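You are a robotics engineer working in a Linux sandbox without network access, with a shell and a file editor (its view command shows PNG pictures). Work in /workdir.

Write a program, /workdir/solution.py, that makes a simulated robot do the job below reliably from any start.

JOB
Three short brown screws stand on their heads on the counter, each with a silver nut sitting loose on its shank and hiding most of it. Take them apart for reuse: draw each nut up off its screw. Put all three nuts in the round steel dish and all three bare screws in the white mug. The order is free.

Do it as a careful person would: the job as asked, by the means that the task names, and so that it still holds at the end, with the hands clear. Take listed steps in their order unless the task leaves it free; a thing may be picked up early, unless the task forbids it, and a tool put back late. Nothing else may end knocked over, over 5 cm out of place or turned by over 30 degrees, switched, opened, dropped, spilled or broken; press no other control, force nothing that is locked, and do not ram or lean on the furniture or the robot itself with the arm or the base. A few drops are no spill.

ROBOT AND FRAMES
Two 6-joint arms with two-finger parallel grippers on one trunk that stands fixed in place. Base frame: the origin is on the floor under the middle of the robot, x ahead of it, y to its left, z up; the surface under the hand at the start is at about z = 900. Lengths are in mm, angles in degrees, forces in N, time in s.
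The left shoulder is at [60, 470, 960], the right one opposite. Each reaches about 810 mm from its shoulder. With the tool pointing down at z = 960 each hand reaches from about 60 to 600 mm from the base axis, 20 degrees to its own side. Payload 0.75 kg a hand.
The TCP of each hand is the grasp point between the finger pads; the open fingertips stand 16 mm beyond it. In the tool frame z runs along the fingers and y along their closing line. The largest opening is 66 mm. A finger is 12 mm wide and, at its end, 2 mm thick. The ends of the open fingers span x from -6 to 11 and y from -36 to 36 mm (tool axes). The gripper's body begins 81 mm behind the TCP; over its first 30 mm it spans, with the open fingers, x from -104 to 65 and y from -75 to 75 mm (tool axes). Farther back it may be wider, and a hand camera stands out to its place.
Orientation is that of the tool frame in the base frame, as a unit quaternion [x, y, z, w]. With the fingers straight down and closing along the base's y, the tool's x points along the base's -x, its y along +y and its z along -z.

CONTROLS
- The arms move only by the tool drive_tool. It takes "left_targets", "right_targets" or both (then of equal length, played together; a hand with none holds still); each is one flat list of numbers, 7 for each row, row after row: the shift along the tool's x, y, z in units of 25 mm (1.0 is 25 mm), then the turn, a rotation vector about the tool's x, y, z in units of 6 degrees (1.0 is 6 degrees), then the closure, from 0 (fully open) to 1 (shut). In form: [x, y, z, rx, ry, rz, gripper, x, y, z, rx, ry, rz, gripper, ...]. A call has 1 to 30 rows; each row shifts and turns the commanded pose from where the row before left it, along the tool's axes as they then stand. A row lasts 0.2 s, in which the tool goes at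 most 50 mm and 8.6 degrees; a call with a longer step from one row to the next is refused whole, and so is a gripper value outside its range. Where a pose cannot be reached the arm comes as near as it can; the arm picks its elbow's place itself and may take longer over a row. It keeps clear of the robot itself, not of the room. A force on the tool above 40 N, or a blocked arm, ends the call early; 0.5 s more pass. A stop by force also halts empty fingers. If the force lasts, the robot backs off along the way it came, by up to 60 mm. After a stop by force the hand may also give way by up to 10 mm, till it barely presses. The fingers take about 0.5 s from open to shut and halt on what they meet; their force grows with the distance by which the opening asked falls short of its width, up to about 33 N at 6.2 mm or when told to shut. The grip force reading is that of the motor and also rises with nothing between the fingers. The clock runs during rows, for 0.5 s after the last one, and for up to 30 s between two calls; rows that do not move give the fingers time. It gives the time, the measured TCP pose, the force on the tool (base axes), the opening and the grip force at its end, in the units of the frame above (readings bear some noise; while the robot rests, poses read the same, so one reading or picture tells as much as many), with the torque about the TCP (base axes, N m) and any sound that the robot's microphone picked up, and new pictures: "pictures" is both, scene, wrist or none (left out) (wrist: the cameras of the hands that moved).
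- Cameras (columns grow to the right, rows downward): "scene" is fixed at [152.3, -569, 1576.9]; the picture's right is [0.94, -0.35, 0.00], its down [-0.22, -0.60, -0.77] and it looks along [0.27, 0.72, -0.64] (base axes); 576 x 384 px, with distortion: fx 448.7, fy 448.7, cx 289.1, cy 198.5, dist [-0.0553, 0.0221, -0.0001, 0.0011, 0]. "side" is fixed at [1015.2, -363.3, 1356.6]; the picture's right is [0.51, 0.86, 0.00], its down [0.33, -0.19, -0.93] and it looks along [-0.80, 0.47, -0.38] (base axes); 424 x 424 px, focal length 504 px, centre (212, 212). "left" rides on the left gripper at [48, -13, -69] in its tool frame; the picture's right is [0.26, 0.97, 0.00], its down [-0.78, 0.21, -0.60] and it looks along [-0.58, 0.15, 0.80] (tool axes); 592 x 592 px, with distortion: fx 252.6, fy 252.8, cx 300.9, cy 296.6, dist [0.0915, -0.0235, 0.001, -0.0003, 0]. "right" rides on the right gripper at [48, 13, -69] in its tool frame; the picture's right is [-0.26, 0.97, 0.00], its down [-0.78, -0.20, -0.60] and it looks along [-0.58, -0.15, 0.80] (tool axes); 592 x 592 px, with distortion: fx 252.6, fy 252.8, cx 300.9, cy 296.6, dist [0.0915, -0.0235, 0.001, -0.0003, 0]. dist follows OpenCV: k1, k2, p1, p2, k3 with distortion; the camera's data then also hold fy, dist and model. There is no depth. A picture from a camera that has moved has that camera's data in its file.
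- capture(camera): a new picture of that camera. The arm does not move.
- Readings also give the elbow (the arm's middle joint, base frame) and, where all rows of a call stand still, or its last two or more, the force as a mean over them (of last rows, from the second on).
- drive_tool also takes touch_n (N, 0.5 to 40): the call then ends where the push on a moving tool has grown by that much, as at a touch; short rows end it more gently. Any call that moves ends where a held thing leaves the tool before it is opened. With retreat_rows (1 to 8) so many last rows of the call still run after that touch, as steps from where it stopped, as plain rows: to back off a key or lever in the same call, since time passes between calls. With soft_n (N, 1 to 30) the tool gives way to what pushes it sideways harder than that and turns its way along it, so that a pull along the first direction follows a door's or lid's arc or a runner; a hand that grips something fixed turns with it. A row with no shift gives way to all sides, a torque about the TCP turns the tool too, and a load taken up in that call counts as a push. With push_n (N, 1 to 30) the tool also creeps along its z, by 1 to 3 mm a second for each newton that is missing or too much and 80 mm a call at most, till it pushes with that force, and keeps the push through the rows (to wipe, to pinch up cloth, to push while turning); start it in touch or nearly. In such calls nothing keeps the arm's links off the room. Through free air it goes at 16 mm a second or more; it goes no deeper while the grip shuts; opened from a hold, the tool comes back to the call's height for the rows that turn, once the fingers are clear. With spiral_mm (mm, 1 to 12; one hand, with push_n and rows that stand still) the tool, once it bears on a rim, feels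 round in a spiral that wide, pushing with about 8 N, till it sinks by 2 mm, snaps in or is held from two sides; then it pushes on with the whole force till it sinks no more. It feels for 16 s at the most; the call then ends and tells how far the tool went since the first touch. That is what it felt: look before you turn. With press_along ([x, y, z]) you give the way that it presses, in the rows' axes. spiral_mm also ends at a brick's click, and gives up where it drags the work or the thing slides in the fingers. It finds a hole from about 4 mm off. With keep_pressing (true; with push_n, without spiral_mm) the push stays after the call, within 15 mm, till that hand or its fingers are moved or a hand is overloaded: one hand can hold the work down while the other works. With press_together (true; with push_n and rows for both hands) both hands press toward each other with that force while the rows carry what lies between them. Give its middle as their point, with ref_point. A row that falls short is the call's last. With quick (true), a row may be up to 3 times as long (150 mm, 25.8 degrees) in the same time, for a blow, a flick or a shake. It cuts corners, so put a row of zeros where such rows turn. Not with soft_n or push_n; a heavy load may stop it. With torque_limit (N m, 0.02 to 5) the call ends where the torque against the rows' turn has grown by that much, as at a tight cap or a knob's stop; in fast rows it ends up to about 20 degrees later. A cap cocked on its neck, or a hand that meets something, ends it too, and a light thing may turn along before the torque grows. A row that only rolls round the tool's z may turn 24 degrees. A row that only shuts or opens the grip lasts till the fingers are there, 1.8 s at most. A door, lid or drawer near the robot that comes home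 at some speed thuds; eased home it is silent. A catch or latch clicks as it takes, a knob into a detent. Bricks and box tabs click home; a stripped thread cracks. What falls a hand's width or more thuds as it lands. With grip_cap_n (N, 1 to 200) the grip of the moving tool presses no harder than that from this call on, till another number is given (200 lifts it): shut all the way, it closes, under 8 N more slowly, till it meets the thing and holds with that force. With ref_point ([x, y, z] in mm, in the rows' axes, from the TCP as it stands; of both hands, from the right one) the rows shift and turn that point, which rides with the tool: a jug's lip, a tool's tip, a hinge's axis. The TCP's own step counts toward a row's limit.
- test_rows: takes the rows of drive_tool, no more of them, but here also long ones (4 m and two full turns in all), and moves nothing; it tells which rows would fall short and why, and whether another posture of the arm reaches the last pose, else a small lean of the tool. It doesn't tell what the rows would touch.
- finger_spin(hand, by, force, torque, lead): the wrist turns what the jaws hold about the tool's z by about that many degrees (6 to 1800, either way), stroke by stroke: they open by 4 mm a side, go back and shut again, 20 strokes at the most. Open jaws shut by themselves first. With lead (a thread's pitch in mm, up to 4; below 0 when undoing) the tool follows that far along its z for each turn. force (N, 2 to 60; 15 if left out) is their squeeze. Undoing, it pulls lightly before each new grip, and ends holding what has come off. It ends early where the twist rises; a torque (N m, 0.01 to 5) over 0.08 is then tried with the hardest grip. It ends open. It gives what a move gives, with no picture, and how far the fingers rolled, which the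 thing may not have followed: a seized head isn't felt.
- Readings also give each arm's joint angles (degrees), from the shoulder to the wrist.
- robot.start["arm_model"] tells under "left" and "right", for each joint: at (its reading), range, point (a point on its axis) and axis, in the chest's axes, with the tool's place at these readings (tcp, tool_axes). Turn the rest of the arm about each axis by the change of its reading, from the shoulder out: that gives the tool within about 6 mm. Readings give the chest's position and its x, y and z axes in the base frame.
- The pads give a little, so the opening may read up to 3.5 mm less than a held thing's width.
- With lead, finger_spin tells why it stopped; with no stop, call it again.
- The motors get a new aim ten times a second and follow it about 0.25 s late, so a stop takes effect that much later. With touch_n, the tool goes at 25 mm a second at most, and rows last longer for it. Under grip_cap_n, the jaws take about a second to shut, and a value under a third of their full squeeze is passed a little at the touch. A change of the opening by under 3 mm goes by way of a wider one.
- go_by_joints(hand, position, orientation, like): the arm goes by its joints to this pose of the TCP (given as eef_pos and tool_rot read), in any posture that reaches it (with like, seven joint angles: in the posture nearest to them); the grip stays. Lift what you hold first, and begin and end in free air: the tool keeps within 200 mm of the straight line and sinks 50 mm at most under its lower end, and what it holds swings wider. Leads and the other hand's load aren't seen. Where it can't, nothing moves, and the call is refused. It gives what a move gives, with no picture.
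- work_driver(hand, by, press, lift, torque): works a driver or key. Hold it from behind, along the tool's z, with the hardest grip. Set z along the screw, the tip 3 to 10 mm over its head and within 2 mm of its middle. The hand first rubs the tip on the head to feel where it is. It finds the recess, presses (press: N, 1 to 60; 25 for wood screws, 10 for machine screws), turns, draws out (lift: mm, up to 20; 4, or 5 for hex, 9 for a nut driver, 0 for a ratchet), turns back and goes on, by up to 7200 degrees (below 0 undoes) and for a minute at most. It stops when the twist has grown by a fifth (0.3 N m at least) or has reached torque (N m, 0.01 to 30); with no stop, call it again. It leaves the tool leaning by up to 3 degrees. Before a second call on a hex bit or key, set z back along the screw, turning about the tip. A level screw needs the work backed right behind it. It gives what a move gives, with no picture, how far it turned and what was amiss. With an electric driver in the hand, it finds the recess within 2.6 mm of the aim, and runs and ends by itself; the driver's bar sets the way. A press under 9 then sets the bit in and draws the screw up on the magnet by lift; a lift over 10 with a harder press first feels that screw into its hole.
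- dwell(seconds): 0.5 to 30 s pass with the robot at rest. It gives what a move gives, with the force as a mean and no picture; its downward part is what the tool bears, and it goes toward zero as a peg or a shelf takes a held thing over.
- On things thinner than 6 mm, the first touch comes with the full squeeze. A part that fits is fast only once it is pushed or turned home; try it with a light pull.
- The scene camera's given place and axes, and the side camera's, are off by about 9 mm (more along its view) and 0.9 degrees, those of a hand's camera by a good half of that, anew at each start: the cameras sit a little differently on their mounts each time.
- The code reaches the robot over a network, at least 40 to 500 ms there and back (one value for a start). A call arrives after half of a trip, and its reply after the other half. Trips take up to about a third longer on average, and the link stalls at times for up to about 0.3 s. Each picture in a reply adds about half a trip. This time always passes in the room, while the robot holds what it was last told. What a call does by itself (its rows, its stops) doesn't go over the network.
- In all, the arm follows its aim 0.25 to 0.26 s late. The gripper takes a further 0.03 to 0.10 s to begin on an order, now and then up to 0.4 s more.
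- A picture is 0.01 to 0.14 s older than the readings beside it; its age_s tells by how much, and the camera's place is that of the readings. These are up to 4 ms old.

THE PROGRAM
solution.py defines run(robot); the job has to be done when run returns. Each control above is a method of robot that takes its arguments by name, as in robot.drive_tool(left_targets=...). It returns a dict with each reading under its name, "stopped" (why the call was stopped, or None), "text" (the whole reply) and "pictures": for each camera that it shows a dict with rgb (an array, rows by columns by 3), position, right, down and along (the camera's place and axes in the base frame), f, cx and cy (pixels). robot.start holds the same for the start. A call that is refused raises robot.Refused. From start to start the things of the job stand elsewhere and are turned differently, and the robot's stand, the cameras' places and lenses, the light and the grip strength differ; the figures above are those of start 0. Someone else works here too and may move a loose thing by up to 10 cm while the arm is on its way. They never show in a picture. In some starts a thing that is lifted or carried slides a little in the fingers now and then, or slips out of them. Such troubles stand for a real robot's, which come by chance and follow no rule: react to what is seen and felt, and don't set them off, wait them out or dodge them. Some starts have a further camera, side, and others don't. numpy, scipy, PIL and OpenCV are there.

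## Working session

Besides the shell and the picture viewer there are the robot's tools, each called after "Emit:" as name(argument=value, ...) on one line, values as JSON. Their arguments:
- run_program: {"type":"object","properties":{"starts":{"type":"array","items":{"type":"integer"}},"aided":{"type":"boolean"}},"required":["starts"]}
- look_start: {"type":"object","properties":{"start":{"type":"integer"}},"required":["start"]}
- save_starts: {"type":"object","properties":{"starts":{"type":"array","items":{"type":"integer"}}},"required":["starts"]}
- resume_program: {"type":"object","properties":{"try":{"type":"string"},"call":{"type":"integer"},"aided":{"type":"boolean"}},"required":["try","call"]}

Start 0 reads:
t: 0.0
left_eef_pos: [300.4, 470.3, 1164.0]
left_tool_rot: [0.0, 1.0, 0.0, -0.003]
left_contact_force: [-0.9, -0.6, -0.2]
left_ft_torque: [-0.03, -0.06, 0.02]
left_opening: 66.0
left_grasp_force: 0.0
left_joint angles: [-0.1, -18.9, 0.0, 89.3, 0.0, 110.1, -0.1]
left_elbow: [18.8, 470.0, 1262.9]
right_eef_pos: [265.7, -117.5, 1166.0]
right_tool_rot: [-0.001, 1.0, -0.005, -0.003]
right_contact_force: [0.1, 0.0, 0.9]
right_ft_torque: [0.03, 0.05, 0.03]
right_opening: 66.0
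right_grasp_force: 0.0
right_joint angles: [59.8, 16.6, 0.0, 46.5, 0.0, 117.6, 59.6]
right_elbow: [132.0, -347.0, 1229.9]
chest position: [-0.0, 0.0, 960.0]
chest axes: [[1.0, -0.0002, 0.0], [0.0002, 1.0, 0.0], [0.0, 0.0, 1.0]]
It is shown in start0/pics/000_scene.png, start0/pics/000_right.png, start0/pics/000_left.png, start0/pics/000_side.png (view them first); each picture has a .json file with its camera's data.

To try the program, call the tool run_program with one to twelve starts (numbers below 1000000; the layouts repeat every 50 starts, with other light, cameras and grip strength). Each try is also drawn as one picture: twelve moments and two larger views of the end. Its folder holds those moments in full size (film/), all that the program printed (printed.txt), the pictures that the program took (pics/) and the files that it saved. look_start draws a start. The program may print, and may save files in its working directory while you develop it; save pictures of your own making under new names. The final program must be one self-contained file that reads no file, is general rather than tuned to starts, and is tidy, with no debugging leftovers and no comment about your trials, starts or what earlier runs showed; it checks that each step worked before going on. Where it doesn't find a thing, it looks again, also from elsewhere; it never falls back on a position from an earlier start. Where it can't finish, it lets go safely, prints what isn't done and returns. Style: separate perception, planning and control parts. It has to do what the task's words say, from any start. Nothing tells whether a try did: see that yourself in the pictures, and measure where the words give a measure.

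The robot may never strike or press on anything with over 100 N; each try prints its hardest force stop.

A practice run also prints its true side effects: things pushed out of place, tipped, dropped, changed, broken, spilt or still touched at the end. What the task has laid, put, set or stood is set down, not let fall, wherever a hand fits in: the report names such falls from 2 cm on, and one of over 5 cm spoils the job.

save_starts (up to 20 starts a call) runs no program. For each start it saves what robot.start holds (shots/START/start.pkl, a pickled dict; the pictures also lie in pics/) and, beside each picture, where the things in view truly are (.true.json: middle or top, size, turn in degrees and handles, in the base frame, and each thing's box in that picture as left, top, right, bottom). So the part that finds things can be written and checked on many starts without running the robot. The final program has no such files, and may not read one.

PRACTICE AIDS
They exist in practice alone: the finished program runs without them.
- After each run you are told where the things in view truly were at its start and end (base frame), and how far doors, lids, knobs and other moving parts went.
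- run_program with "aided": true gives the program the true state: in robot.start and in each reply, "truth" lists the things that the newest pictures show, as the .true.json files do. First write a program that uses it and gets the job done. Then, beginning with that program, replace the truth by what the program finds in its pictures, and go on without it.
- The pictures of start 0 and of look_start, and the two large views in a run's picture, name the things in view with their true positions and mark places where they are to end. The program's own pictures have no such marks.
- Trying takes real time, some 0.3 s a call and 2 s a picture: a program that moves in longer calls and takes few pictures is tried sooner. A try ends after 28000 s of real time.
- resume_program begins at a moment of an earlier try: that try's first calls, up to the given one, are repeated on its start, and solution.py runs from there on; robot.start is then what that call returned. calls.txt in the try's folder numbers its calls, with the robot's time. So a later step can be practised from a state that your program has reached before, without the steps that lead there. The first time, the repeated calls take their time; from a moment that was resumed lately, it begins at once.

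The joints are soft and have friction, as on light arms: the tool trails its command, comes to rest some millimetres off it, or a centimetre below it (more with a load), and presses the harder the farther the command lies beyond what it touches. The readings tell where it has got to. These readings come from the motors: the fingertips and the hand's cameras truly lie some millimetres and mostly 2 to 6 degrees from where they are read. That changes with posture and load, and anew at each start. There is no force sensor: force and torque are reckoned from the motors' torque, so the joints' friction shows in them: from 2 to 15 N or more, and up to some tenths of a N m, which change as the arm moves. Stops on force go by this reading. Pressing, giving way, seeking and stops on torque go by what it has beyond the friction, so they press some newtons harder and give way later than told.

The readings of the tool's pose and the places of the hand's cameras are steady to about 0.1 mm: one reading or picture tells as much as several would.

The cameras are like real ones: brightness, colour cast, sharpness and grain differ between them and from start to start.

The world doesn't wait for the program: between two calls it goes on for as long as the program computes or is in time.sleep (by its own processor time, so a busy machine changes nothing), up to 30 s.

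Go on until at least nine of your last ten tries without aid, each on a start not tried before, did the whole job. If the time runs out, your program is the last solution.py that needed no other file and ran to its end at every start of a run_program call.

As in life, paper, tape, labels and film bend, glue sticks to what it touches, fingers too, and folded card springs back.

```bash
cd /workdir; ls -laR . | head -50; cat start0/pics/*.json; nproc; free -g; python3 -c "import cv2,scipy,numpy;print(cv2.__version__,scipy.__version__,numpy.__version__)"; pip list 2>/dev/null
```

```text
.:
total 16
drwxr-xr-x  4 agent agent 4096 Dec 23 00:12 .
drwxr-xr-x 22 root  root  4096 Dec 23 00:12 ..
drwxr-xr-x  2 agent agent 4096 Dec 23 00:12 pics
drwxr-xr-x  3 agent agent 4096 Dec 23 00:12 start0

./pics:
total 8
drwxr-xr-x 2 agent agent 4096 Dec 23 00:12 .
drwxr-xr-x 4 agent agent 4096 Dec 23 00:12 ..

./start0:
total 12
drwxr-xr-x 3 agent agent 4096 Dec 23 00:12 .
drwxr-xr-x 4 agent agent 4096 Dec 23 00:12 ..
drwxr-xr-x 2 agent agent 4096 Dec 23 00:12 pics

./start0/pics:
total 1468
drwxr-xr-x 2 agent agent   4096 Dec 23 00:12 .
drwxr-xr-x 3 agent agent   4096 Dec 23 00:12 ..
-rw-r--r-- 1 agent agent    274 Jan  1  1970 000_left.json
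-rw-r--r-- 1 agent agent 401424 Jan  1  1970 000_left.png
-rw-r--r-- 1 agent agent    276 Jan  1  1970 000_right.json
-rw-r--r-- 1 agent agent 490001 Jan  1  1970 000_right.png
-rw-r--r-- 1 agent agent    275 Jan  1  1970 000_scene.json
-rw-r--r-- 1 agent agent 310916 Jan  1  1970 000_scene.png
-rw-r--r-- 1 agent agent    196 Jan  1  1970 000_side.json
-rw-r--r-- 1 agent agent 270212 Jan  1  1970 000_side.png
{"position": [254.0, 457.0, 1233.1], "right": [-0.2569, 0.9665, 0.0014], "down": [0.7806, 0.2067, 0.5898], "along": [0.5697, 0.1526, -0.8076], "f": 252.6, "cx": 300.9, "cy": 296.6, "fy": 252.8, "dist": [0.0915, -0.0235, 0.001, -0.0003, 0], "model": "radial", "age_s": 0.029}{"position": [218.5, -104.4, 1235.0], "right": [0.253, 0.9674, -0.0132], "down": [0.7806, -0.1961, 0.5936], "along": [0.5715, -0.1605, -0.8047], "f": 252.6, "cx": 300.9, "cy": 296.6, "fy": 252.8, "dist": [0.0915, -0.0235, 0.001, -0.0003, 0], "model": "radial", "age_s": 0.045}{"position": [152.3, -569.0, 1576.9], "right": [0.9368, -0.3498, 0.0], "down": [-0.2248, -0.6021, -0.7661], "along": [0.268, 0.7177, -0.6427], "f": 448.7, "cx": 289.1, "cy": 198.5, "fy": 448.7, "dist": [-0.0553, 0.0221, -0.0001, 0.0011, 0], "model": "radial", "age_s": 0.049}{"position": [1015.2, -363.3, 1356.6], "right": [0.5091, 0.8607, 0.0], "down": [0.3254, -0.1925, -0.9258], "along": [-0.7968, 0.4713, -0.378], "f": 504.1, "cx": 212.0, "cy": 212.0, "age_s": 0.089}2
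               total        used        free      shared  buff/cache   available
Mem:               3           0           3           0           0           3
Swap:              0           0           0
4.12.0 1.16.1 2.3.5
```

View /workdir/start0/pics/000_scene.png

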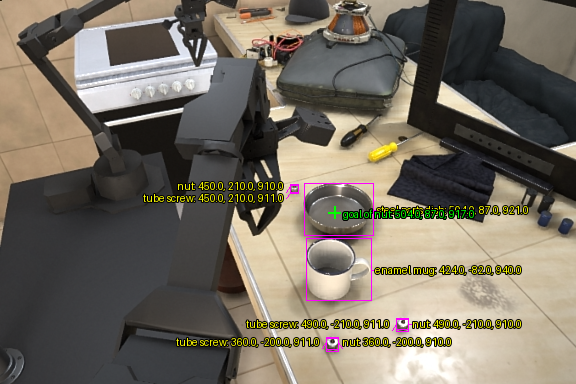

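View /workdir/start0/pics/000_right.png

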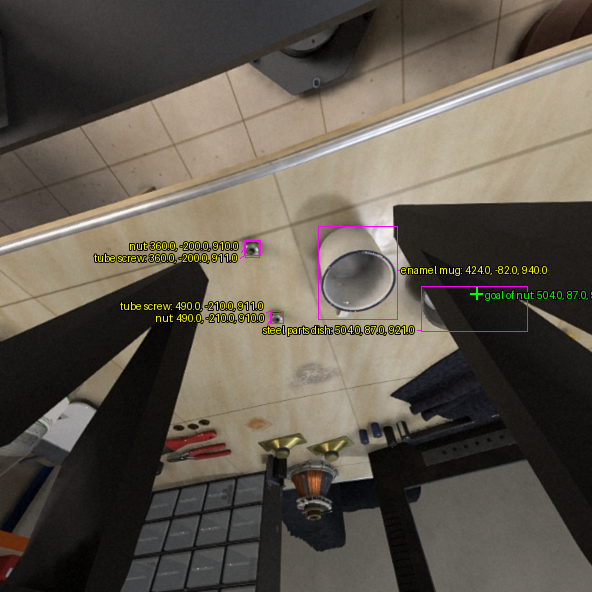

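View /workdir/start0/pics/000_left.png

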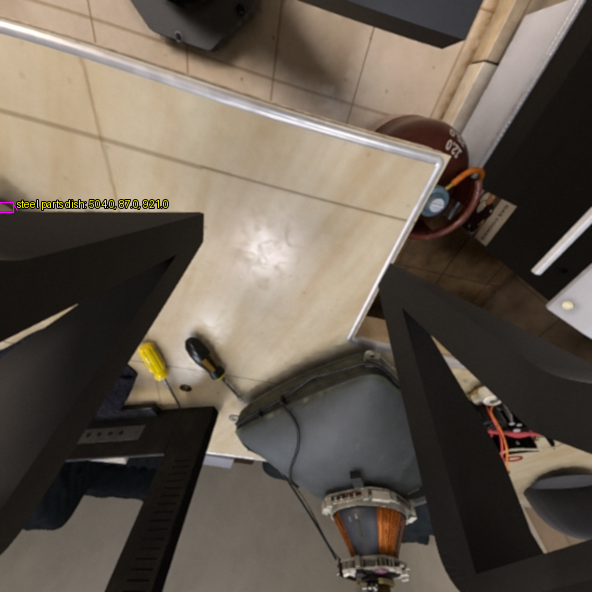

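View /workdir/start0/pics/000_side.png

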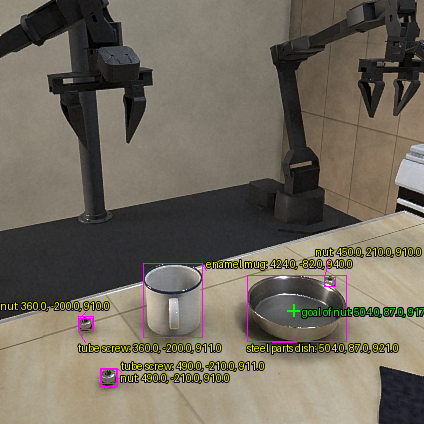

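Emit:
save_starts(starts=[0,1,2,3,4,5,6,7,8,9,10,11,12,13,14,15,16,17,18,19])

```text
shots/0: start.pkl, pics/000_scene.true.json, pics/000_right.true.json, pics/000_left.true.json, pics/000_side.true.json
shots/1: start.pkl, pics/000_scene.true.json, pics/000_right.true.json, pics/000_left.true.json, pics/000_side.true.json
shots/2: start.pkl, pics/000_scene.true.json, pics/000_right.true.json, pics/000_left.true.json, pics/000_side.true.json
shots/3: start.pkl, pics/000_scene.true.json, pics/000_right.true.json, pics/000_left.true.json, pics/000_side.true.json
shots/4: start.pkl, pics/000_scene.true.json, pics/000_right.true.json, pics/000_left.true.json, pics/000_side.true.json
shots/5: start.pkl, pics/000_scene.true.json, pics/000_right.true.json, pics/000_left.true.json, pics/000_side.true.json
shots/6: start.pkl, pics/000_scene.true.json, pics/000_right.true.json, pics/000_left.true.json, pics/000_side.true.json
shots/7: start.pkl, pics/000_scene.true.json, pics/000_right.true.json, pics/000_left.true.json, pics/000_side.true.json
shots/8: start.pkl, pics/000_scene.true.json, pics/000_right.true.json, pics/000_left.true.json, pics/000_side.true.json
shots/9: start.pkl, pics/000_scene.true.json, pics/000_right.true.json, pics/000_left.true.json, pics/000_side.true.json
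shots/10: start.pkl, pics/000_scene.true.json, pics/000_right.true.json, pics/000_left.true.json, pics/000_side.true.json
shots/11: start.pkl, pics/000_scene.true.json, pics/000_right.true.json, pics/000_left.true.json, pics/000_side.true.json
shots/12: start.pkl, pics/000_scene.true.json, pics/000_right.true.json, pics/000_left.true.json, pics/000_side.true.json
shots/13: start.pkl, pics/000_scene.true.json, pics/000_right.true.json, pics/000_left.true.json, pics/000_side.true.json
shots/14: start.pkl, pics/000_scene.true.json, pics/000_right.true.json, pics/000_left.true.json, pics/000_side.true.json
shots/15: start.pkl, pics/000_scene.true.json, pics/000_right.true.json, pics/000_left.true.json, pics/000_side.true.json
shots/16: start.pkl, pics/000_scene.true.json, pics/000_right.true.json, pics/000_left.true.json, pics/000_side.true.json
shots/17: start.pkl, pics/000_scene.true.json, pics/000_right.true.json, pics/000_left.true.json, pics/000_side.true.json
shots/18: start.pkl, pics/000_scene.true.json, pics/000_right.true.json, pics/000_left.true.json, pics/000_side.true.json
shots/19: start.pkl, pics/000_scene.true.json, pics/000_right.true.json, pics/000_left.true.json, pics/000_side.true.json
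```

```bash
cd /workdir; ls shots/0 shots/0/pics; cat shots/0/pics/000_scene.true.json; echo; python3 -c "
import pickle
s=pickle.load(open('shots/0/start.pkl','rb'))
for k,v in s.items():
    if k=='pictures':
        for c,p in v.items(): print(c,{a:(b if a!='rgb' else b.shape) for a,b in p.items()})
    else: print(k,repr(v))
"
```

```text
shots/0:
pics
start.pkl

shots/0/pics:
000_left.json
000_left.png
000_left.true.json
000_right.json
000_right.png
000_right.true.json
000_scene.json
000_scene.png
000_scene.true.json
000_side.json
000_side.png
000_side.true.json
{"time_s": 0.0, "things": [{"name": "nut", "centre": [490.0, -210.0, 910.0], "size": [19.0, 16.0, 8.0], "yaw": -90.0, "tilt": 0, "foot_top_z": [906.0, 914.0], "box": [396, 318, 408, 329]}, {"name": "steel parts dish", "centre": [504.0, 87.0, 921.0], "size": [150.0, 146.0, 42.0], "yaw": -76.0, "tilt": 0, "foot_top_z": [900.0, 942.0], "box": [304, 183, 373, 235]}, {"name": "tube screw", "centre": [490.0, -210.0, 911.0], "size": [21.0, 21.0, 22.0], "yaw": -90.0, "tilt": 0, "foot_top_z": [900.0, 922.0], "box": [396, 319, 408, 331]}, {"name": "enamel mug", "centre": [424.0, -82.0, 940.0], "size": [118.0, 86.0, 80.0], "yaw": -25.0, "tilt": 0, "foot_top_z": [900.0, 980.0], "handles": [[475.0, -106.0, 951.0]], "box": [306, 238, 371, 300]}, {"name": "nut", "centre": [360.0, -200.0, 910.0], "size": [19.0, 16.0, 8.0], "yaw": -90.0, "tilt": 0, "foot_top_z": [906.0, 914.0], "box": [326, 337, 338, 349]}, {"name": "tube screw", "centre": [360.0, -200.0, 911.0], "size": [21.0, 21.0, 22.0], "yaw": -90.0, "tilt": 0, "foot_top_z": [900.0, 922.0], "box": [326, 338, 338, 351]}, {"name": "nut", "centre": [450.0, 210.0, 910.0], "size": [19.0, 16.0, 8.0], "yaw": -90.0, "tilt": 0, "foot_top_z": [906.0, 914.0], "box": [290, 185, 298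, 192]}, {"name": "tube screw", "centre": [450.0, 210.0, 911.0], "size": [21.0, 21.0, 22.0], "yaw": -90.0, "tilt": 0, "foot_top_z": [900.0, 922.0], "box": [290, 184, 298, 193]}]}
stopped None
text 't: 0.0\nleft_eef_pos: [300.4, 470.3, 1164.0]\nleft_tool_rot: [0.0, 1.0, 0.0, -0.003]\nleft_contact_force: [-0.9, -0.6, -0.2]\nleft_ft_torque: [-0.03, -0.06, 0.02]\nleft_opening: 66.0\nleft_grasp_force: 0.0\nleft_joint angles: [-0.1, -18.9, 0.0, 89.3, 0.0, 110.1, -0.1]\nleft_elbow: [18.8, 470.0, 1262.9]\nright_eef_pos: [265.7, -117.5, 1166.0]\nright_tool_rot: [-0.001, 1.0, -0.005, -0.003]\nright_contact_force: [0.1, 0.0, 0.9]\nright_ft_torque: [0.03, 0.05, 0.03]\nright_opening: 66.0\nright_grasp_force: 0.0\nright_joint angles: [59.8, 16.6, 0.0, 46.5, 0.0, 117.6, 59.6]\nright_elbow: [132.0, -347.0, 1229.9]\nchest position: [-0.0, 0.0, 960.0]\nchest axes: [[1.0, -0.0002, 0.0], [0.0002, 1.0, 0.0], [0.0, 0.0, 1.0]]'
t 0.0
left_eef_pos [300.4, 470.3, 1164.0]
left_tool_rot [0.0, 1.0, 0.0, -0.003]
left_contact_force [-0.9, -0.6, -0.2]
left_ft_torque [-0.03, -0.06, 0.02]
left_opening 66.0
left_grasp_force 0.0
left_joint angles [-0.1, -18.9, 0.0, 89.3, 0.0, 110.1, -0.1]
left_elbow [18.8, 470.0, 1262.9]
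right_eef_pos [265.7, -117.5, 1166.0]
right_tool_rot [-0.001, 1.0, -0.005, -0.003]
right_contact_force [0.1, 0.0, 0.9]
right_ft_torque [0.03, 0.05, 0.03]
right_opening 66.0
right_grasp_force 0.0
right_joint angles [59.8, 16.6, 0.0, 46.5, 0.0, 117.6, 59.6]
right_elbow [132.0, -347.0, 1229.9]
chest position [-0.0, 0.0, 960.0]
chest axes [[1.0, -0.0002, 0.0], [0.0002, 1.0, 0.0], [0.0, 0.0, 1.0]]
scene {'position': array([ 152.3, -569. , 1576.9]), 'right': array([ 0.9368, -0.3498,  0.    ]), 'down': array([-0.2248, -0.6021, -0.7661]), 'along': array([ 0.268 ,  0.7177, -0.6427]), 'f': 448.7, 'cx': 289.1, 'cy': 198.5, 'fy': 448.7, 'dist': array([-0.0553,  0.0221, -0.0001,  0.0011,  0.    ]), 'model': 'radial', 'age_s': 0.049, 'rgb': (384, 576, 3)}
right {'position': array([ 218.5, -104.4, 1235. ]), 'right': array([ 0.253 ,  0.9674, -0.0132]), 'down': array([ 0.7806, -0.1961,  0.5936]), 'along': array([ 0.5715, -0.1605, -0.8047]), 'f': 252.6, 'cx': 300.9, 'cy': 296.6, 'fy': 252.8, 'dist': array([ 0.0915, -0.0235,  0.001 , -0.0003,  0.    ]), 'model': 'radial', 'age_s': 0.045, 'rgb': (592, 592, 3)}
left {'position': array([ 254. ,  457. , 1233.1]), 'right': array([-0.2569,  0.9665,  0.0014]), 'down': array([0.7806, 0.2067, 0.5898]), 'along': array([ 0.5697,  0.1526, -0.8076]), 'f': 252.6, 'cx': 300.9, 'cy': 296.6, 'fy': 252.8, 'dist': array([ 0.0915, -0.0235,  0.001 , -0.0003,  0.    ]), 'model': 'radial', 'age_s': 0.029, 'rgb': (592, 592, 3)}
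side {'position': array([1015.2, -363.3, 1356.6]), 'right': array([0.5091, 0.8607, 0.    ]), 'down': array([ 0.3254, -0.1925, -0.9258]), 'along': array([-0.7968,  0.4713, -0.378 ]), 'f': 504.1, 'cx': 212.0, 'cy': 212.0, 'age_s': 0.089, 'rgb': (424, 424, 3)}
arm_model {'left': {'at': [-0.1, -18.89, 0.0, 89.27, 0.04, 110.05, -0.14], 'range': [[-175.0, 175.0], [-104.0, 70.0], [0.0, 0.0], [2.0, 178.0], [-175.0, 175.0], [-105.0, 126.0], [-175.0, 175.0]], 'point': [[60.0, 470.0, -48.0], [60.0, 470.0, 0.0], [60.0, 470.0, 0.0], [19.2, 469.9, 303.1], [207.6, 470.3, 370.3], [301.8, 470.4, 403.9], [301.0, 470.4, 299.1]], 'axis': [[0.0, 0.0, -1.0], [-0.0018, 1.0, 0.0], [0.0, 0.0, 0.0], [-0.0018, 1.0, 0.0], [-0.9419, -0.0017, -0.3359], [-0.0016, 1.0, -0.0007], [0.0075, 0.0007, 1.0]], 'slides': [False, False, False, False, False, False, False], 'tcp': [300.3, 470.3, 204.1], 'tool_axes': [[-1.0, 0.0001, 0.0067], [0.0001, 1.0, -0.0007], [-0.0067, -0.0007, -1.0]]}, 'right': {'at': [59.76, 16.64, 0.0, 46.49, -0.04, 117.6, 59.58], 'range': [[-175.0, 175.0], [-104.0, 70.0], [0.0, 0.0], [2.0, 178.0], [-175.0, 175.0], [-105.0, 126.0], [-175.0, 175.0]], 'point': [[60.0, -470.0, -48.1], [60.0, -470.0, 0.0], [60.0, -470.0, 0.0], [132.0, -346.5, 270.4], [221.9, -192.4, 360.8], [266.8, -115.3, 406.0], [266.2, -116.5, 301.2]], 'axis': [[0.0, 0.0, 1.0], [-0.8639, 0.5036, 0.0], [0.0, 0.0, 0.0], [-0.8639, 0.5036, 0.0], [0.4493, 0.7707, 0.4519], [-0.8637, 0.5039, -0.0007], [-0.0058, -0.0113, -0.9999]], 'slides': [False, False, False, False, False, False, False], 'tcp': [265.7, -117.6, 206.2], 'tool_axes': [[-1.0, -0.0019, 0.0051], [-0.002, 0.9999, -0.0113], [-0.005, -0.0113, -0.9999]]}}
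```

```bash
cd /workdir; cat > summ.py <<'E'
import pickle,json,glob,sys,os
import numpy as np
for d in sorted(glob.glob('shots/*'),key=lambda s:int(s.split('/')[1])):
    s=pickle.load(open(d+'/start.pkl','rb'))
    th={}
    for f in glob.glob(d+'/pics/*.true.json'):
        for t in json.load(open(f))['things']:
            th[(t['name'],tuple(t['centre']))]=t
    print(d,list(s['pictures']),'L',s['left_eef_pos'],'R',s['right_eef_pos'],s['chest position'],s['chest axes'][0], 'scene',s['pictures']['scene']['position'],s['pictures']['scene']['rgb'].shape,s['pictures']['scene']['f'],s['pictures']['left']['rgb'].shape,s['pictures']['left']['f'])
    for k in sorted(th):
        t=th[k]
        print('    ',t['name'],t['centre'],t['size'],t['yaw'],t['foot_top_z'])
E
python3 summ.py
```

```text
shots/0 ['scene', 'right', 'left', 'side'] L [300.4, 470.3, 1164.0] R [265.7, -117.5, 1166.0] [-0.0, 0.0, 960.0] [1.0, -0.0002, 0.0] scene [ 152.3 -569.  1576.9] (384, 576, 3) 448.7 (592, 592, 3) 252.6
     enamel mug [424.0, -82.0, 940.0] [118.0, 86.0, 80.0] -25.0 [900.0, 980.0]
     nut [360.0, -200.0, 910.0] [19.0, 16.0, 8.0] -90.0 [906.0, 914.0]
     nut [450.0, 210.0, 910.0] [19.0, 16.0, 8.0] -90.0 [906.0, 914.0]
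     nut [490.0, -210.0, 910.0] [19.0, 16.0, 8.0] -90.0 [906.0, 914.0]
     steel parts dish [504.0, 87.0, 921.0] [150.0, 146.0, 42.0] -76.0 [900.0, 942.0]
     tube screw [360.0, -200.0, 911.0] [21.0, 21.0, 22.0] -90.0 [900.0, 922.0]
     tube screw [450.0, 210.0, 911.0] [21.0, 21.0, 22.0] -90.0 [900.0, 922.0]
     tube screw [490.0, -210.0, 911.0] [21.0, 21.0, 22.0] -90.0 [900.0, 922.0]
shots/1 ['scene', 'right', 'left', 'side'] L [262.7, 123.9, 1166.8] R [254.4, -656.6, 1159.3] [-0.0, 0.1, 960.0] [1.0, 0.0, 0.0] scene [1130.6    9.5 1630.1] (384, 576, 3) 448.9 (592, 592, 3) 252.6
     enamel mug [528.0, -77.0, 940.0] [118.0, 86.0, 80.0] -3.0 [900.0, 980.0]
     kettle lid [378.0, -705.0, 1037.0] [98.0, 98.0, 37.0] 180.0 [1019.0, 1056.0]
     lid [490.0, -555.0, 1110.0] [32.0, 32.0, 13.0] -90.0 [1103.0, 1116.0]
     nut [360.0, -150.0, 910.0] [19.0, 16.0, 8.0] -90.0 [906.0, 914.0]
     nut [450.0, 260.0, 910.0] [19.0, 16.0, 8.0] -90.0 [906.0, 914.0]
     nut [490.0, -160.0, 910.0] [19.0, 16.0, 8.0] -90.0 [906.0, 914.0]
     steel parts dish [522.0, 90.0, 921.0] [150.0, 146.0, 42.0] -63.0 [900.0, 942.0]
     stove kettle [395.0, -705.0, 1012.0] [232.0, 199.0, 224.0] 180.0 [900.0, 1124.0]
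     tube screw [360.0, -150.0, 911.0] [21.0, 21.0, 22.0] -90.0 [900.0, 922.0]
     tube screw [450.0, 260.0, 911.0] [21.0, 21.0, 22.0] -90.0 [900.0, 922.0]
     tube screw [490.0, -160.0, 911.0] [21.0, 21.0, 22.0] -90.0 [900.0, 922.0]
     water bottle [490.0, -555.0, 1006.0] [64.0, 64.0, 213.0] -90.0 [900.0, 1113.0]
shots/2 ['scene', 'right', 'left', 'side'] L [272.2, 101.2, 1166.7] R [293.1, -198.9, 1166.8] [-0.1, 0.0, 959.9] [1.0, 0.0, 0.0] scene [-150.5 -438.9 1618. ] (384, 576, 3) 496.3 (592, 592, 3) 252.6
     enamel mug [393.0, -115.0, 940.0] [118.0, 86.0, 80.0] 12.0 [900.0, 980.0]
     nut [310.0, -200.0, 910.0] [19.0, 16.0, 8.0] -90.0 [906.0, 914.0]
     nut [400.0, 210.0, 910.0] [19.0, 16.0, 8.0] -90.0 [906.0, 914.0]
     nut [440.0, -210.0, 910.0] [19.0, 16.0, 8.0] -90.0 [906.0, 914.0]
     steel parts dish [353.0, 73.0, 921.0] [150.0, 146.0, 42.0] -70.0 [900.0, 942.0]
     tube screw [310.0, -200.0, 911.0] [21.0, 21.0, 22.0] -90.0 [900.0, 922.0]
     tube screw [400.0, 210.0, 911.0] [21.0, 21.0, 22.0] -90.0 [900.0, 922.0]
     tube screw [440.0, -210.0, 911.0] [21.0, 21.0, 22.0] -90.0 [900.0, 922.0]
shots/3 ['scene', 'right', 'left', 'side'] L [264.6, 119.8, 1166.8] R [261.0, -650.5, 1161.6] [-0.1, 0.2, 960.1] [1.0, -0.0002, 0.0] scene [ 512.1   51.7 2009.7] (384, 576, 3) 496.3 (592, 592, 3) 252.6
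     enamel mug [375.0, -46.0, 940.0] [118.0, 86.0, 80.0] -13.0 [900.0, 980.0]
     kettle lid [378.0, -705.0, 1037.0] [98.0, 98.0, 37.0] 180.0 [1019.0, 1056.0]
     lid [490.0, -555.0, 1110.0] [32.0, 32.0, 13.0] -90.0 [1103.0, 1116.0]
     nut [360.0, -150.0, 910.0] [19.0, 16.0, 8.0] -90.0 [906.0, 914.0]
     nut [450.0, 260.0, 910.0] [19.0, 16.0, 8.0] -90.0 [906.0, 914.0]
     nut [490.0, -160.0, 910.0] [19.0, 16.0, 8.0] -90.0 [906.0, 914.0]
     steel parts dish [370.0, 125.0, 921.0] [150.0, 146.0, 42.0] -34.0 [900.0, 942.0]
     stove kettle [395.0, -705.0, 1012.0] [232.0, 199.0, 224.0] 180.0 [900.0, 1124.0]
     tube screw [360.0, -150.0, 911.0] [21.0, 21.0, 22.0] -90.0 [900.0, 922.0]
     tube screw [450.0, 260.0, 911.0] [21.0, 21.0, 22.0] -90.0 [900.0, 922.0]
     tube screw [490.0, -160.0, 911.0] [21.0, 21.0, 22.0] -90.0 [900.0, 922.0]
     water bottle [490.0, -555.0, 1006.0] [64.0, 64.0, 213.0] -90.0 [900.0, 1113.0]
shots/4 ['scene', 'right', 'left', 'side'] L [271.9, 103.3, 1166.3] R [262.9, -123.5, 1166.7] [-0.0, 0.0, 959.8] [1.0, -0.0002, 0.0] scene [ 992.8 -231.9 1546.6] (384, 576, 3) 422.7 (592, 592, 3) 252.6
     enamel mug [433.0, 24.0, 940.0] [118.0, 86.0, 80.0] 80.0 [900.0, 980.0]
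     nut [410.0, -200.0, 910.0] [19.0, 16.0, 8.0] -90.0 [906.0, 914.0]
     nut [500.0, 210.0, 910.0] [19.0, 16.0, 8.0] -90.0 [906.0, 914.0]
     nut [540.0, -210.0, 910.0] [19.0, 16.0, 8.0] -90.0 [906.0, 914.0]
     steel parts dish [584.0, 56.0, 921.0] [150.0, 146.0, 42.0] -1.0 [900.0, 942.0]
     tube screw [410.0, -200.0, 911.0] [21.0, 21.0, 22.0] -90.0 [900.0, 922.0]
     tube screw [500.0, 210.0, 911.0] [21.0, 21.0, 22.0] -90.0 [900.0, 922.0]
     tube screw [540.0, -210.0, 911.0] [21.0, 21.0, 22.0] -90.0 [900.0, 922.0]
shots/5 ['scene', 'right', 'left', 'side'] L [270.7, 104.3, 1166.1] R [261.6, -648.9, 1160.6] [0.0, -0.0, 960.0] [1.0, 0.0, 0.0] scene [ 543.9  -30.5 2034.7] (384, 576, 3) 496.3 (592, 592, 3) 252.6
     enamel mug [412.0, -55.0, 940.0] [118.0, 86.0, 80.0] -40.0 [900.0, 980.0]
     kettle lid [428.0, -705.0, 1037.0] [98.0, 98.0, 37.0] 180.0 [1019.0, 1056.0]
     lid [540.0, -555.0, 1110.0] [32.0, 32.0, 13.0] -90.0 [1103.0, 1116.0]
     nut [410.0, -150.0, 910.0] [19.0, 16.0, 8.0] -90.0 [906.0, 914.0]
     nut [500.0, 260.0, 910.0] [19.0, 16.0, 8.0] -90.0 [906.0, 914.0]
     nut [540.0, -160.0, 910.0] [19.0, 16.0, 8.0] -90.0 [906.0, 914.0]
     steel parts dish [432.0, 143.0, 921.0] [150.0, 146.0, 42.0] -103.0 [900.0, 942.0]
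     stove kettle [445.0, -705.0, 1012.0] [232.0, 199.0, 224.0] 180.0 [900.0, 1124.0]
     tube screw [410.0, -150.0, 911.0] [21.0, 21.0, 22.0] -90.0 [900.0, 922.0]
     tube screw [500.0, 260.0, 911.0] [21.0, 21.0, 22.0] -90.0 [900.0, 922.0]
     tube screw [540.0, -160.0, 911.0] [21.0, 21.0, 22.0] -90.0 [900.0, 922.0]
     water bottle [540.0, -555.0, 1006.0] [64.0, 64.0, 213.0] -90.0 [900.0, 1113.0]
shots/6 ['scene', 'right', 'left', 'side'] L [269.3, 109.5, 1166.8] R [261.6, -125.8, 1166.5] [-0.1, -0.1, 960.1] [1.0, 0.0, 0.0] scene [ 832.1  295.7 1592.6] (384, 576, 3) 456.6 (592, 592, 3) 252.6
     enamel mug [423.0, -61.0, 940.0] [118.0, 86.0, 80.0] 97.0 [900.0, 980.0]
     nut [310.0, -150.0, 910.0] [19.0, 16.0, 8.0] -90.0 [906.0, 914.0]
     nut [400.0, 260.0, 910.0] [19.0, 16.0, 8.0] -90.0 [906.0, 914.0]
     nut [440.0, -160.0, 910.0] [19.0, 16.0, 8.0] -90.0 [906.0, 914.0]
     steel parts dish [306.0, 120.0, 921.0] [150.0, 146.0, 42.0] -81.0 [900.0, 942.0]
     tube screw [310.0, -150.0, 911.0] [21.0, 21.0, 22.0] -90.0 [900.0, 922.0]
     tube screw [400.0, 260.0, 911.0] [21.0, 21.0, 22.0] -90.0 [900.0, 922.0]
     tube screw [440.0, -160.0, 911.0] [21.0, 21.0, 22.0] -90.0 [900.0, 922.0]
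shots/7 ['scene', 'right', 'left', 'side'] L [300.3, 469.4, 1163.1] R [302.8, -185.4, 1166.8] [0.0, 0.1, 960.0] [1.0, -0.0002, 0.0] scene [ 834.5 -359.9 1626.5] (384, 576, 3) 435.4 (592, 592, 3) 252.6
     enamel mug [410.0, -83.0, 940.0] [118.0, 86.0, 80.0] -19.0 [900.0, 980.0]
     nut [360.0, -200.0, 910.0] [19.0, 16.0, 8.0] -90.0 [906.0, 914.0]
     nut [450.0, 210.0, 910.0] [19.0, 16.0, 8.0] -90.0 [906.0, 914.0]
     nut [490.0, -210.0, 910.0] [19.0, 16.0, 8.0] -90.0 [906.0, 914.0]
     steel parts dish [489.0, 98.0, 921.0] [150.0, 146.0, 42.0] 180.0 [900.0, 942.0]
     tube screw [360.0, -200.0, 911.0] [21.0, 21.0, 22.0] -90.0 [900.0, 922.0]
     tube screw [450.0, 210.0, 911.0] [21.0, 21.0, 22.0] -90.0 [900.0, 922.0]
     tube screw [490.0, -210.0, 911.0] [21.0, 21.0, 22.0] -90.0 [900.0, 922.0]
shots/8 ['scene', 'right', 'left', 'side'] L [300.5, 470.4, 1164.7] R [289.6, -204.7, 1166.8] [-0.1, -0.2, 959.9] [1.0, 0.0, 0.0] scene [1027.6   24.2 1671.1] (384, 576, 3) 479.4 (592, 592, 3) 252.6
     enamel mug [535.0, -163.0, 940.0] [118.0, 86.0, 80.0] -82.0 [900.0, 980.0]
     nut [360.0, -250.0, 910.0] [19.0, 16.0, 8.0] -90.0 [906.0, 914.0]
     nut [450.0, 160.0, 910.0] [19.0, 16.0, 8.0] -90.0 [906.0, 914.0]
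     nut [490.0, -260.0, 910.0] [19.0, 16.0, 8.0] -90.0 [906.0, 914.0]
     steel parts dish [491.0, 31.0, 921.0] [150.0, 146.0, 42.0] -122.0 [900.0, 942.0]
     tube screw [360.0, -250.0, 911.0] [21.0, 21.0, 22.0] -90.0 [900.0, 922.0]
     tube screw [450.0, 160.0, 911.0] [21.0, 21.0, 22.0] -90.0 [900.0, 922.0]
     tube screw [490.0, -260.0, 911.0] [21.0, 21.0, 22.0] -90.0 [900.0, 922.0]
shots/9 ['scene', 'right', 'left', 'side'] L [268.8, 110.6, 1166.1] R [258.5, -131.5, 1166.8] [-0.1, -0.2, 960.0] [1.0, -0.0002, 0.0] scene [ 958.1 -181.  1528.1] (384, 576, 3) 450.5 (592, 592, 3) 252.6
     enamel mug [454.0, -82.0, 940.0] [118.0, 86.0, 80.0] -155.0 [900.0, 980.0]
     nut [360.0, -200.0, 910.0] [19.0, 16.0, 8.0] -90.0 [906.0, 914.0]
     nut [450.0, 210.0, 910.0] [19.0, 16.0, 8.0] -90.0 [906.0, 914.0]
     nut [490.0, -210.0, 910.0] [19.0, 16.0, 8.0] -90.0 [906.0, 914.0]
     steel parts dish [379.0, 94.0, 921.0] [150.0, 146.0, 42.0] 10.0 [900.0, 942.0]
     tube screw [360.0, -200.0, 911.0] [21.0, 21.0, 22.0] -90.0 [900.0, 922.0]
     tube screw [450.0, 210.0, 911.0] [21.0, 21.0, 22.0] -90.0 [900.0, 922.0]
     tube screw [490.0, -210.0, 911.0] [21.0, 21.0, 22.0] -90.0 [900.0, 922.0]
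shots/10 ['scene', 'right', 'left', 'side'] L [300.4, 470.6, 1162.0] R [287.3, -207.4, 1167.4] [-0.0, 0.1, 959.9] [1.0, 0.0, 0.0] scene [-172.1 -298.2 1688.7] (384, 576, 3) 496.3 (592, 592, 3) 252.6
     enamel mug [361.0, -96.0, 940.0] [118.0, 86.0, 80.0] -70.0 [900.0, 980.0]
     nut [360.0, -250.0, 910.0] [19.0, 16.0, 8.0] -90.0 [906.0, 914.0]
     nut [450.0, 160.0, 910.0] [19.0, 16.0, 8.0] -90.0 [906.0, 914.0]
     nut [490.0, -260.0, 910.0] [19.0, 16.0, 8.0] -90.0 [906.0, 914.0]
     steel parts dish [525.0, 52.0, 921.0] [150.0, 146.0, 42.0] -179.0 [900.0, 942.0]
     tube screw [360.0, -250.0, 911.0] [21.0, 21.0, 22.0] -90.0 [900.0, 922.0]
     tube screw [450.0, 160.0, 911.0] [21.0, 21.0, 22.0] -90.0 [900.0, 922.0]
     tube screw [490.0, -260.0, 911.0] [21.0, 21.0, 22.0] -90.0 [900.0, 922.0]
shots/11 ['scene', 'right', 'left', 'side'] L [275.4, 92.3, 1166.1] R [305.3, -179.5, 1167.0] [-0.1, 0.1, 960.0] [1.0, 0.0, 0.0] scene [ 986.8  -84.9 1535. ] (384, 576, 3) 451.5 (592, 592, 3) 252.6
     enamel mug [441.0, -95.0, 940.0] [118.0, 86.0, 80.0] 80.0 [900.0, 980.0]
     nut [360.0, -200.0, 910.0] [19.0, 16.0, 8.0] -90.0 [906.0, 914.0]
     nut [450.0, 210.0, 910.0] [19.0, 16.0, 8.0] -90.0 [906.0, 914.0]
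     nut [490.0, -210.0, 910.0] [19.0, 16.0, 8.0] -90.0 [906.0, 914.0]
     steel parts dish [487.0, 85.0, 921.0] [150.0, 146.0, 42.0] 109.0 [900.0, 942.0]
     tube screw [360.0, -200.0, 911.0] [21.0, 21.0, 22.0] -90.0 [900.0, 922.0]
     tube screw [450.0, 210.0, 911.0] [21.0, 21.0, 22.0] -90.0 [900.0, 922.0]
     tube screw [490.0, -210.0, 911.0] [21.0, 21.0, 22.0] -90.0 [900.0, 922.0]
shots/12 ['scene', 'right', 'left', 'side'] L [300.5, 470.3, 1164.4] R [292.5, -201.2, 1167.3] [-0.1, -0.0, 959.9] [1.0, 0.0, 0.0] scene [ 968.8 -408.2 1357.5] (384, 576, 3) 447.6 (592, 592, 3) 252.6
     enamel mug [438.0, -153.0, 940.0] [118.0, 86.0, 80.0] -19.0 [900.0, 980.0]
     flat screwdriver [677.0, 337.0, 912.0] [214.0, 34.0, 29.0] 32.0 [894.0, 931.0]
     nut [310.0, -250.0, 910.0] [19.0, 16.0, 8.0] -90.0 [906.0, 914.0]
     nut [400.0, 160.0, 910.0] [19.0, 16.0, 8.0] -90.0 [906.0, 914.0]
     nut [440.0, -260.0, 910.0] [19.0, 16.0, 8.0] -90.0 [906.0, 914.0]
     rubber wedge [706.0, 625.0, 1052.0] [42.0, 19.0, 13.0] -149.0 [1041.0, 1062.0]
     steel parts dish [309.0, 3.0, 921.0] [150.0, 146.0, 42.0] -87.0 [900.0, 942.0]
     tube screw [310.0, -250.0, 911.0] [21.0, 21.0, 22.0] -90.0 [900.0, 922.0]
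     tube screw [400.0, 160.0, 911.0] [21.0, 21.0, 22.0] -90.0 [900.0, 922.0]
     tube screw [440.0, -260.0, 911.0] [21.0, 21.0, 22.0] -90.0 [900.0, 922.0]
shots/13 ['scene', 'right', 'left', 'side'] L [272.0, 101.4, 1166.5] R [260.0, -129.7, 1166.9] [0.1, -0.0, 960.0] [1.0, 0.0, 0.0] scene [ 879.7  398.  1520.6] (384, 576, 3) 464.3 (592, 592, 3) 252.6
     enamel mug [448.0, -84.0, 940.0] [118.0, 86.0, 80.0] -177.0 [900.0, 980.0]
     nut [360.0, -200.0, 910.0] [19.0, 16.0, 8.0] -90.0 [906.0, 914.0]
     nut [450.0, 210.0, 910.0] [19.0, 16.0, 8.0] -90.0 [906.0, 914.0]
     nut [490.0, -210.0, 910.0] [19.0, 16.0, 8.0] -90.0 [906.0, 914.0]
     steel parts dish [517.0, 74.0, 921.0] [150.0, 146.0, 42.0] 21.0 [900.0, 942.0]
     tube screw [360.0, -200.0, 911.0] [21.0, 21.0, 22.0] -90.0 [900.0, 922.0]
     tube screw [450.0, 210.0, 911.0] [21.0, 21.0, 22.0] -90.0 [900.0, 922.0]
     tube screw [490.0, -210.0, 911.0] [21.0, 21.0, 22.0] -90.0 [900.0, 922.0]
shots/14 ['scene', 'right', 'left', 'side'] L [277.8, 85.6, 1165.1] R [254.6, -139.6, 1188.9] [0.0, -0.1, 960.0] [1.0, 0.0, 0.0] scene [ 940.5   64.  1613.4] (384, 576, 3) 496.3 (592, 592, 3) 252.6
     enamel mug [520.0, -131.0, 940.0] [118.0, 86.0, 80.0] 174.0 [900.0, 980.0]
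     nut [360.0, -250.0, 910.0] [19.0, 16.0, 8.0] -90.0 [906.0, 914.0]
     nut [450.0, 160.0, 910.0] [19.0, 16.0, 8.0] -90.0 [906.0, 914.0]
     nut [490.0, -260.0, 910.0] [19.0, 16.0, 8.0] -90.0 [906.0, 914.0]
     steel parts dish [398.0, 32.0, 921.0] [150.0, 146.0, 42.0] -20.0 [900.0, 942.0]
     tube screw [360.0, -250.0, 911.0] [21.0, 21.0, 22.0] -90.0 [900.0, 922.0]
     tube screw [450.0, 160.0, 911.0] [21.0, 21.0, 22.0] -90.0 [900.0, 922.0]
     tube screw [490.0, -260.0, 911.0] [21.0, 21.0, 22.0] -90.0 [900.0, 922.0]
shots/15 ['scene', 'right', 'left', 'side'] L [268.0, 112.6, 1166.3] R [265.8, -115.8, 1166.3] [-0.0, 0.0, 960.0] [1.0, 0.0, 0.0] scene [ 721.4  413.4 1634.8] (384, 576, 3) 439.7 (592, 592, 3) 252.6
     enamel mug [419.0, -60.0, 940.0] [118.0, 86.0, 80.0] 168.0 [900.0, 980.0]
     nut [310.0, -150.0, 910.0] [19.0, 16.0, 8.0] -90.0 [906.0, 914.0]
     nut [400.0, 260.0, 910.0] [19.0, 16.0, 8.0] -90.0 [906.0, 914.0]
     nut [440.0, -160.0, 910.0] [19.0, 16.0, 8.0] -90.0 [906.0, 914.0]
     steel parts dish [401.0, 132.0, 921.0] [150.0, 146.0, 42.0] 81.0 [900.0, 942.0]
     tube screw [310.0, -150.0, 911.0] [21.0, 21.0, 22.0] -90.0 [900.0, 922.0]
     tube screw [400.0, 260.0, 911.0] [21.0, 21.0, 22.0] -90.0 [900.0, 922.0]
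     tube screw [440.0, -160.0, 911.0] [21.0, 21.0, 22.0] -90.0 [900.0, 922.0]
shots/16 ['scene', 'right', 'left', 'side'] L [261.8, 125.8, 1166.3] R [266.7, -112.9, 1165.9] [0.2, -0.1, 960.0] [1.0, 0.0, 0.0] scene [ 912.7 -201.  1557.7] (384, 576, 3) 465.0 (592, 592, 3) 252.6
     enamel mug [488.0, -55.0, 940.0] [118.0, 86.0, 80.0] 68.0 [900.0, 980.0]
     nut [360.0, -150.0, 910.0] [19.0, 16.0, 8.0] -90.0 [906.0, 914.0]
     nut [450.0, 260.0, 910.0] [19.0, 16.0, 8.0] -90.0 [906.0, 914.0]
     nut [490.0, -160.0, 910.0] [19.0, 16.0, 8.0] -90.0 [906.0, 914.0]
     steel parts dish [452.0, 135.0, 921.0] [150.0, 146.0, 42.0] -83.0 [900.0, 942.0]
     tube screw [360.0, -150.0, 911.0] [21.0, 21.0, 22.0] -90.0 [900.0, 922.0]
     tube screw [450.0, 260.0, 911.0] [21.0, 21.0, 22.0] -90.0 [900.0, 922.0]
     tube screw [490.0, -160.0, 911.0] [21.0, 21.0, 22.0] -90.0 [900.0, 922.0]
shots/17 ['scene', 'right', 'left', 'side'] L [272.2, 102.1, 1165.8] R [292.5, -200.0, 1167.5] [0.1, -0.1, 959.8] [1.0, -0.0002, 0.0] scene [ 947.6  137.  1635.7] (384, 576, 3) 496.3 (592, 592, 3) 252.6
     enamel mug [556.0, -108.0, 940.0] [118.0, 86.0, 80.0] 114.0 [900.0, 980.0]
     nut [410.0, -200.0, 910.0] [19.0, 16.0, 8.0] -90.0 [906.0, 914.0]
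     nut [500.0, 210.0, 910.0] [19.0, 16.0, 8.0] -90.0 [906.0, 914.0]
     nut [540.0, -210.0, 910.0] [19.0, 16.0, 8.0] -90.0 [906.0, 914.0]
     steel parts dish [416.0, 76.0, 921.0] [150.0, 146.0, 42.0] 105.0 [900.0, 942.0]
     tube screw [410.0, -200.0, 911.0] [21.0, 21.0, 22.0] -90.0 [900.0, 922.0]
     tube screw [500.0, 210.0, 911.0] [21.0, 21.0, 22.0] -90.0 [900.0, 922.0]
     tube screw [540.0, -210.0, 911.0] [21.0, 21.0, 22.0] -90.0 [900.0, 922.0]
shots/18 ['scene', 'right', 'left', 'side'] L [275.6, 91.4, 1165.8] R [265.1, -117.4, 1166.6] [-0.1, 0.1, 959.9] [1.0, -0.0002, 0.0] scene [ 895.8  253.1 1527.5] (384, 576, 3) 471.9 (592, 592, 3) 252.6
     enamel mug [394.0, -86.0, 940.0] [118.0, 86.0, 80.0] 84.0 [900.0, 980.0]
     nut [310.0, -200.0, 910.0] [19.0, 16.0, 8.0] -90.0 [906.0, 914.0]
     nut [400.0, 210.0, 910.0] [19.0, 16.0, 8.0] -90.0 [906.0, 914.0]
     nut [440.0, -210.0, 910.0] [19.0, 16.0, 8.0] -90.0 [906.0, 914.0]
     steel parts dish [405.0, 86.0, 921.0] [150.0, 146.0, 42.0] 164.0 [900.0, 942.0]
     tube screw [310.0, -200.0, 911.0] [21.0, 21.0, 22.0] -90.0 [900.0, 922.0]
     tube screw [400.0, 210.0, 911.0] [21.0, 21.0, 22.0] -90.0 [900.0, 922.0]
     tube screw [440.0, -210.0, 911.0] [21.0, 21.0, 22.0] -90.0 [900.0, 922.0]
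shots/19 ['scene', 'right', 'left', 'side'] L [300.7, 470.5, 1162.8] R [292.3, -200.5, 1167.5] [-0.0, 0.3, 960.0] [1.0, 0.0, 0.0] scene [ 841.7  113.5 1830.7] (384, 576, 3) 459.6 (592, 592, 3) 252.6
     enamel mug [409.0, -153.0, 940.0] [118.0, 86.0, 80.0] -73.0 [900.0, 980.0]
     nut [360.0, -250.0, 910.0] [19.0, 16.0, 8.0] -90.0 [906.0, 914.0]
     nut [450.0, 160.0, 910.0] [19.0, 16.0, 8.0] -90.0 [906.0, 914.0]
     nut [490.0, -260.0, 910.0] [19.0, 16.0, 8.0] -90.0 [906.0, 914.0]
     steel parts dish [394.0, 17.0, 921.0] [150.0, 146.0, 42.0] -100.0 [900.0, 942.0]
     tube screw [360.0, -250.0, 911.0] [21.0, 21.0, 22.0] -90.0 [900.0, 922.0]
     tube screw [450.0, 160.0, 911.0] [21.0, 21.0, 22.0] -90.0 [900.0, 922.0]
     tube screw [490.0, -260.0, 911.0] [21.0, 21.0, 22.0] -90.0 [900.0, 922.0]
```

```bash
cd /workdir; mkdir -p v; cat > mont.py <<'E'
import cv2,sys,numpy as np
def mont(ims,cols,w=None):
    w=w or max(i.shape[1] for i in ims)
    ims=[cv2.resize(i,(w,int(i.shape[0]*w/i.shape[1])),interpolation=cv2.INTER_AREA if w<i.shape[1] else cv2.INTER_CUBIC) for i in ims]
    h=max(i.shape[0] for i in ims)
    rows=(len(ims)+cols-1)//cols
    o=np.zeros((rows*h,cols*w,3),np.uint8)
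    for k,i in enumerate(ims):
        o[k//cols*h:k//cols*h+i.shape[0],k%cols*w:k%cols*w+w]=i
    return o
if __name__=='__main__':
    out,cols,w=sys.argv[1],int(sys.argv[2]),int(sys.argv[3])
    ims=[]
    for f in sys.argv[4:]:
        i=cv2.imread(f)
        if i is None: continue
        cv2.putText(i,f[-32:],(3,14),0,0.5,(0,255,255),1)
        ims.append(i)
    cv2.imwrite(out,mont(ims,cols,w))
E
python3 mont.py v/a.png 3 600 shots/{1..12}/pics/000_scene.png; python3 mont.py v/b.png 4 480 shots/{1..12}/pics/000_right.png
```

```text
(no output)
```

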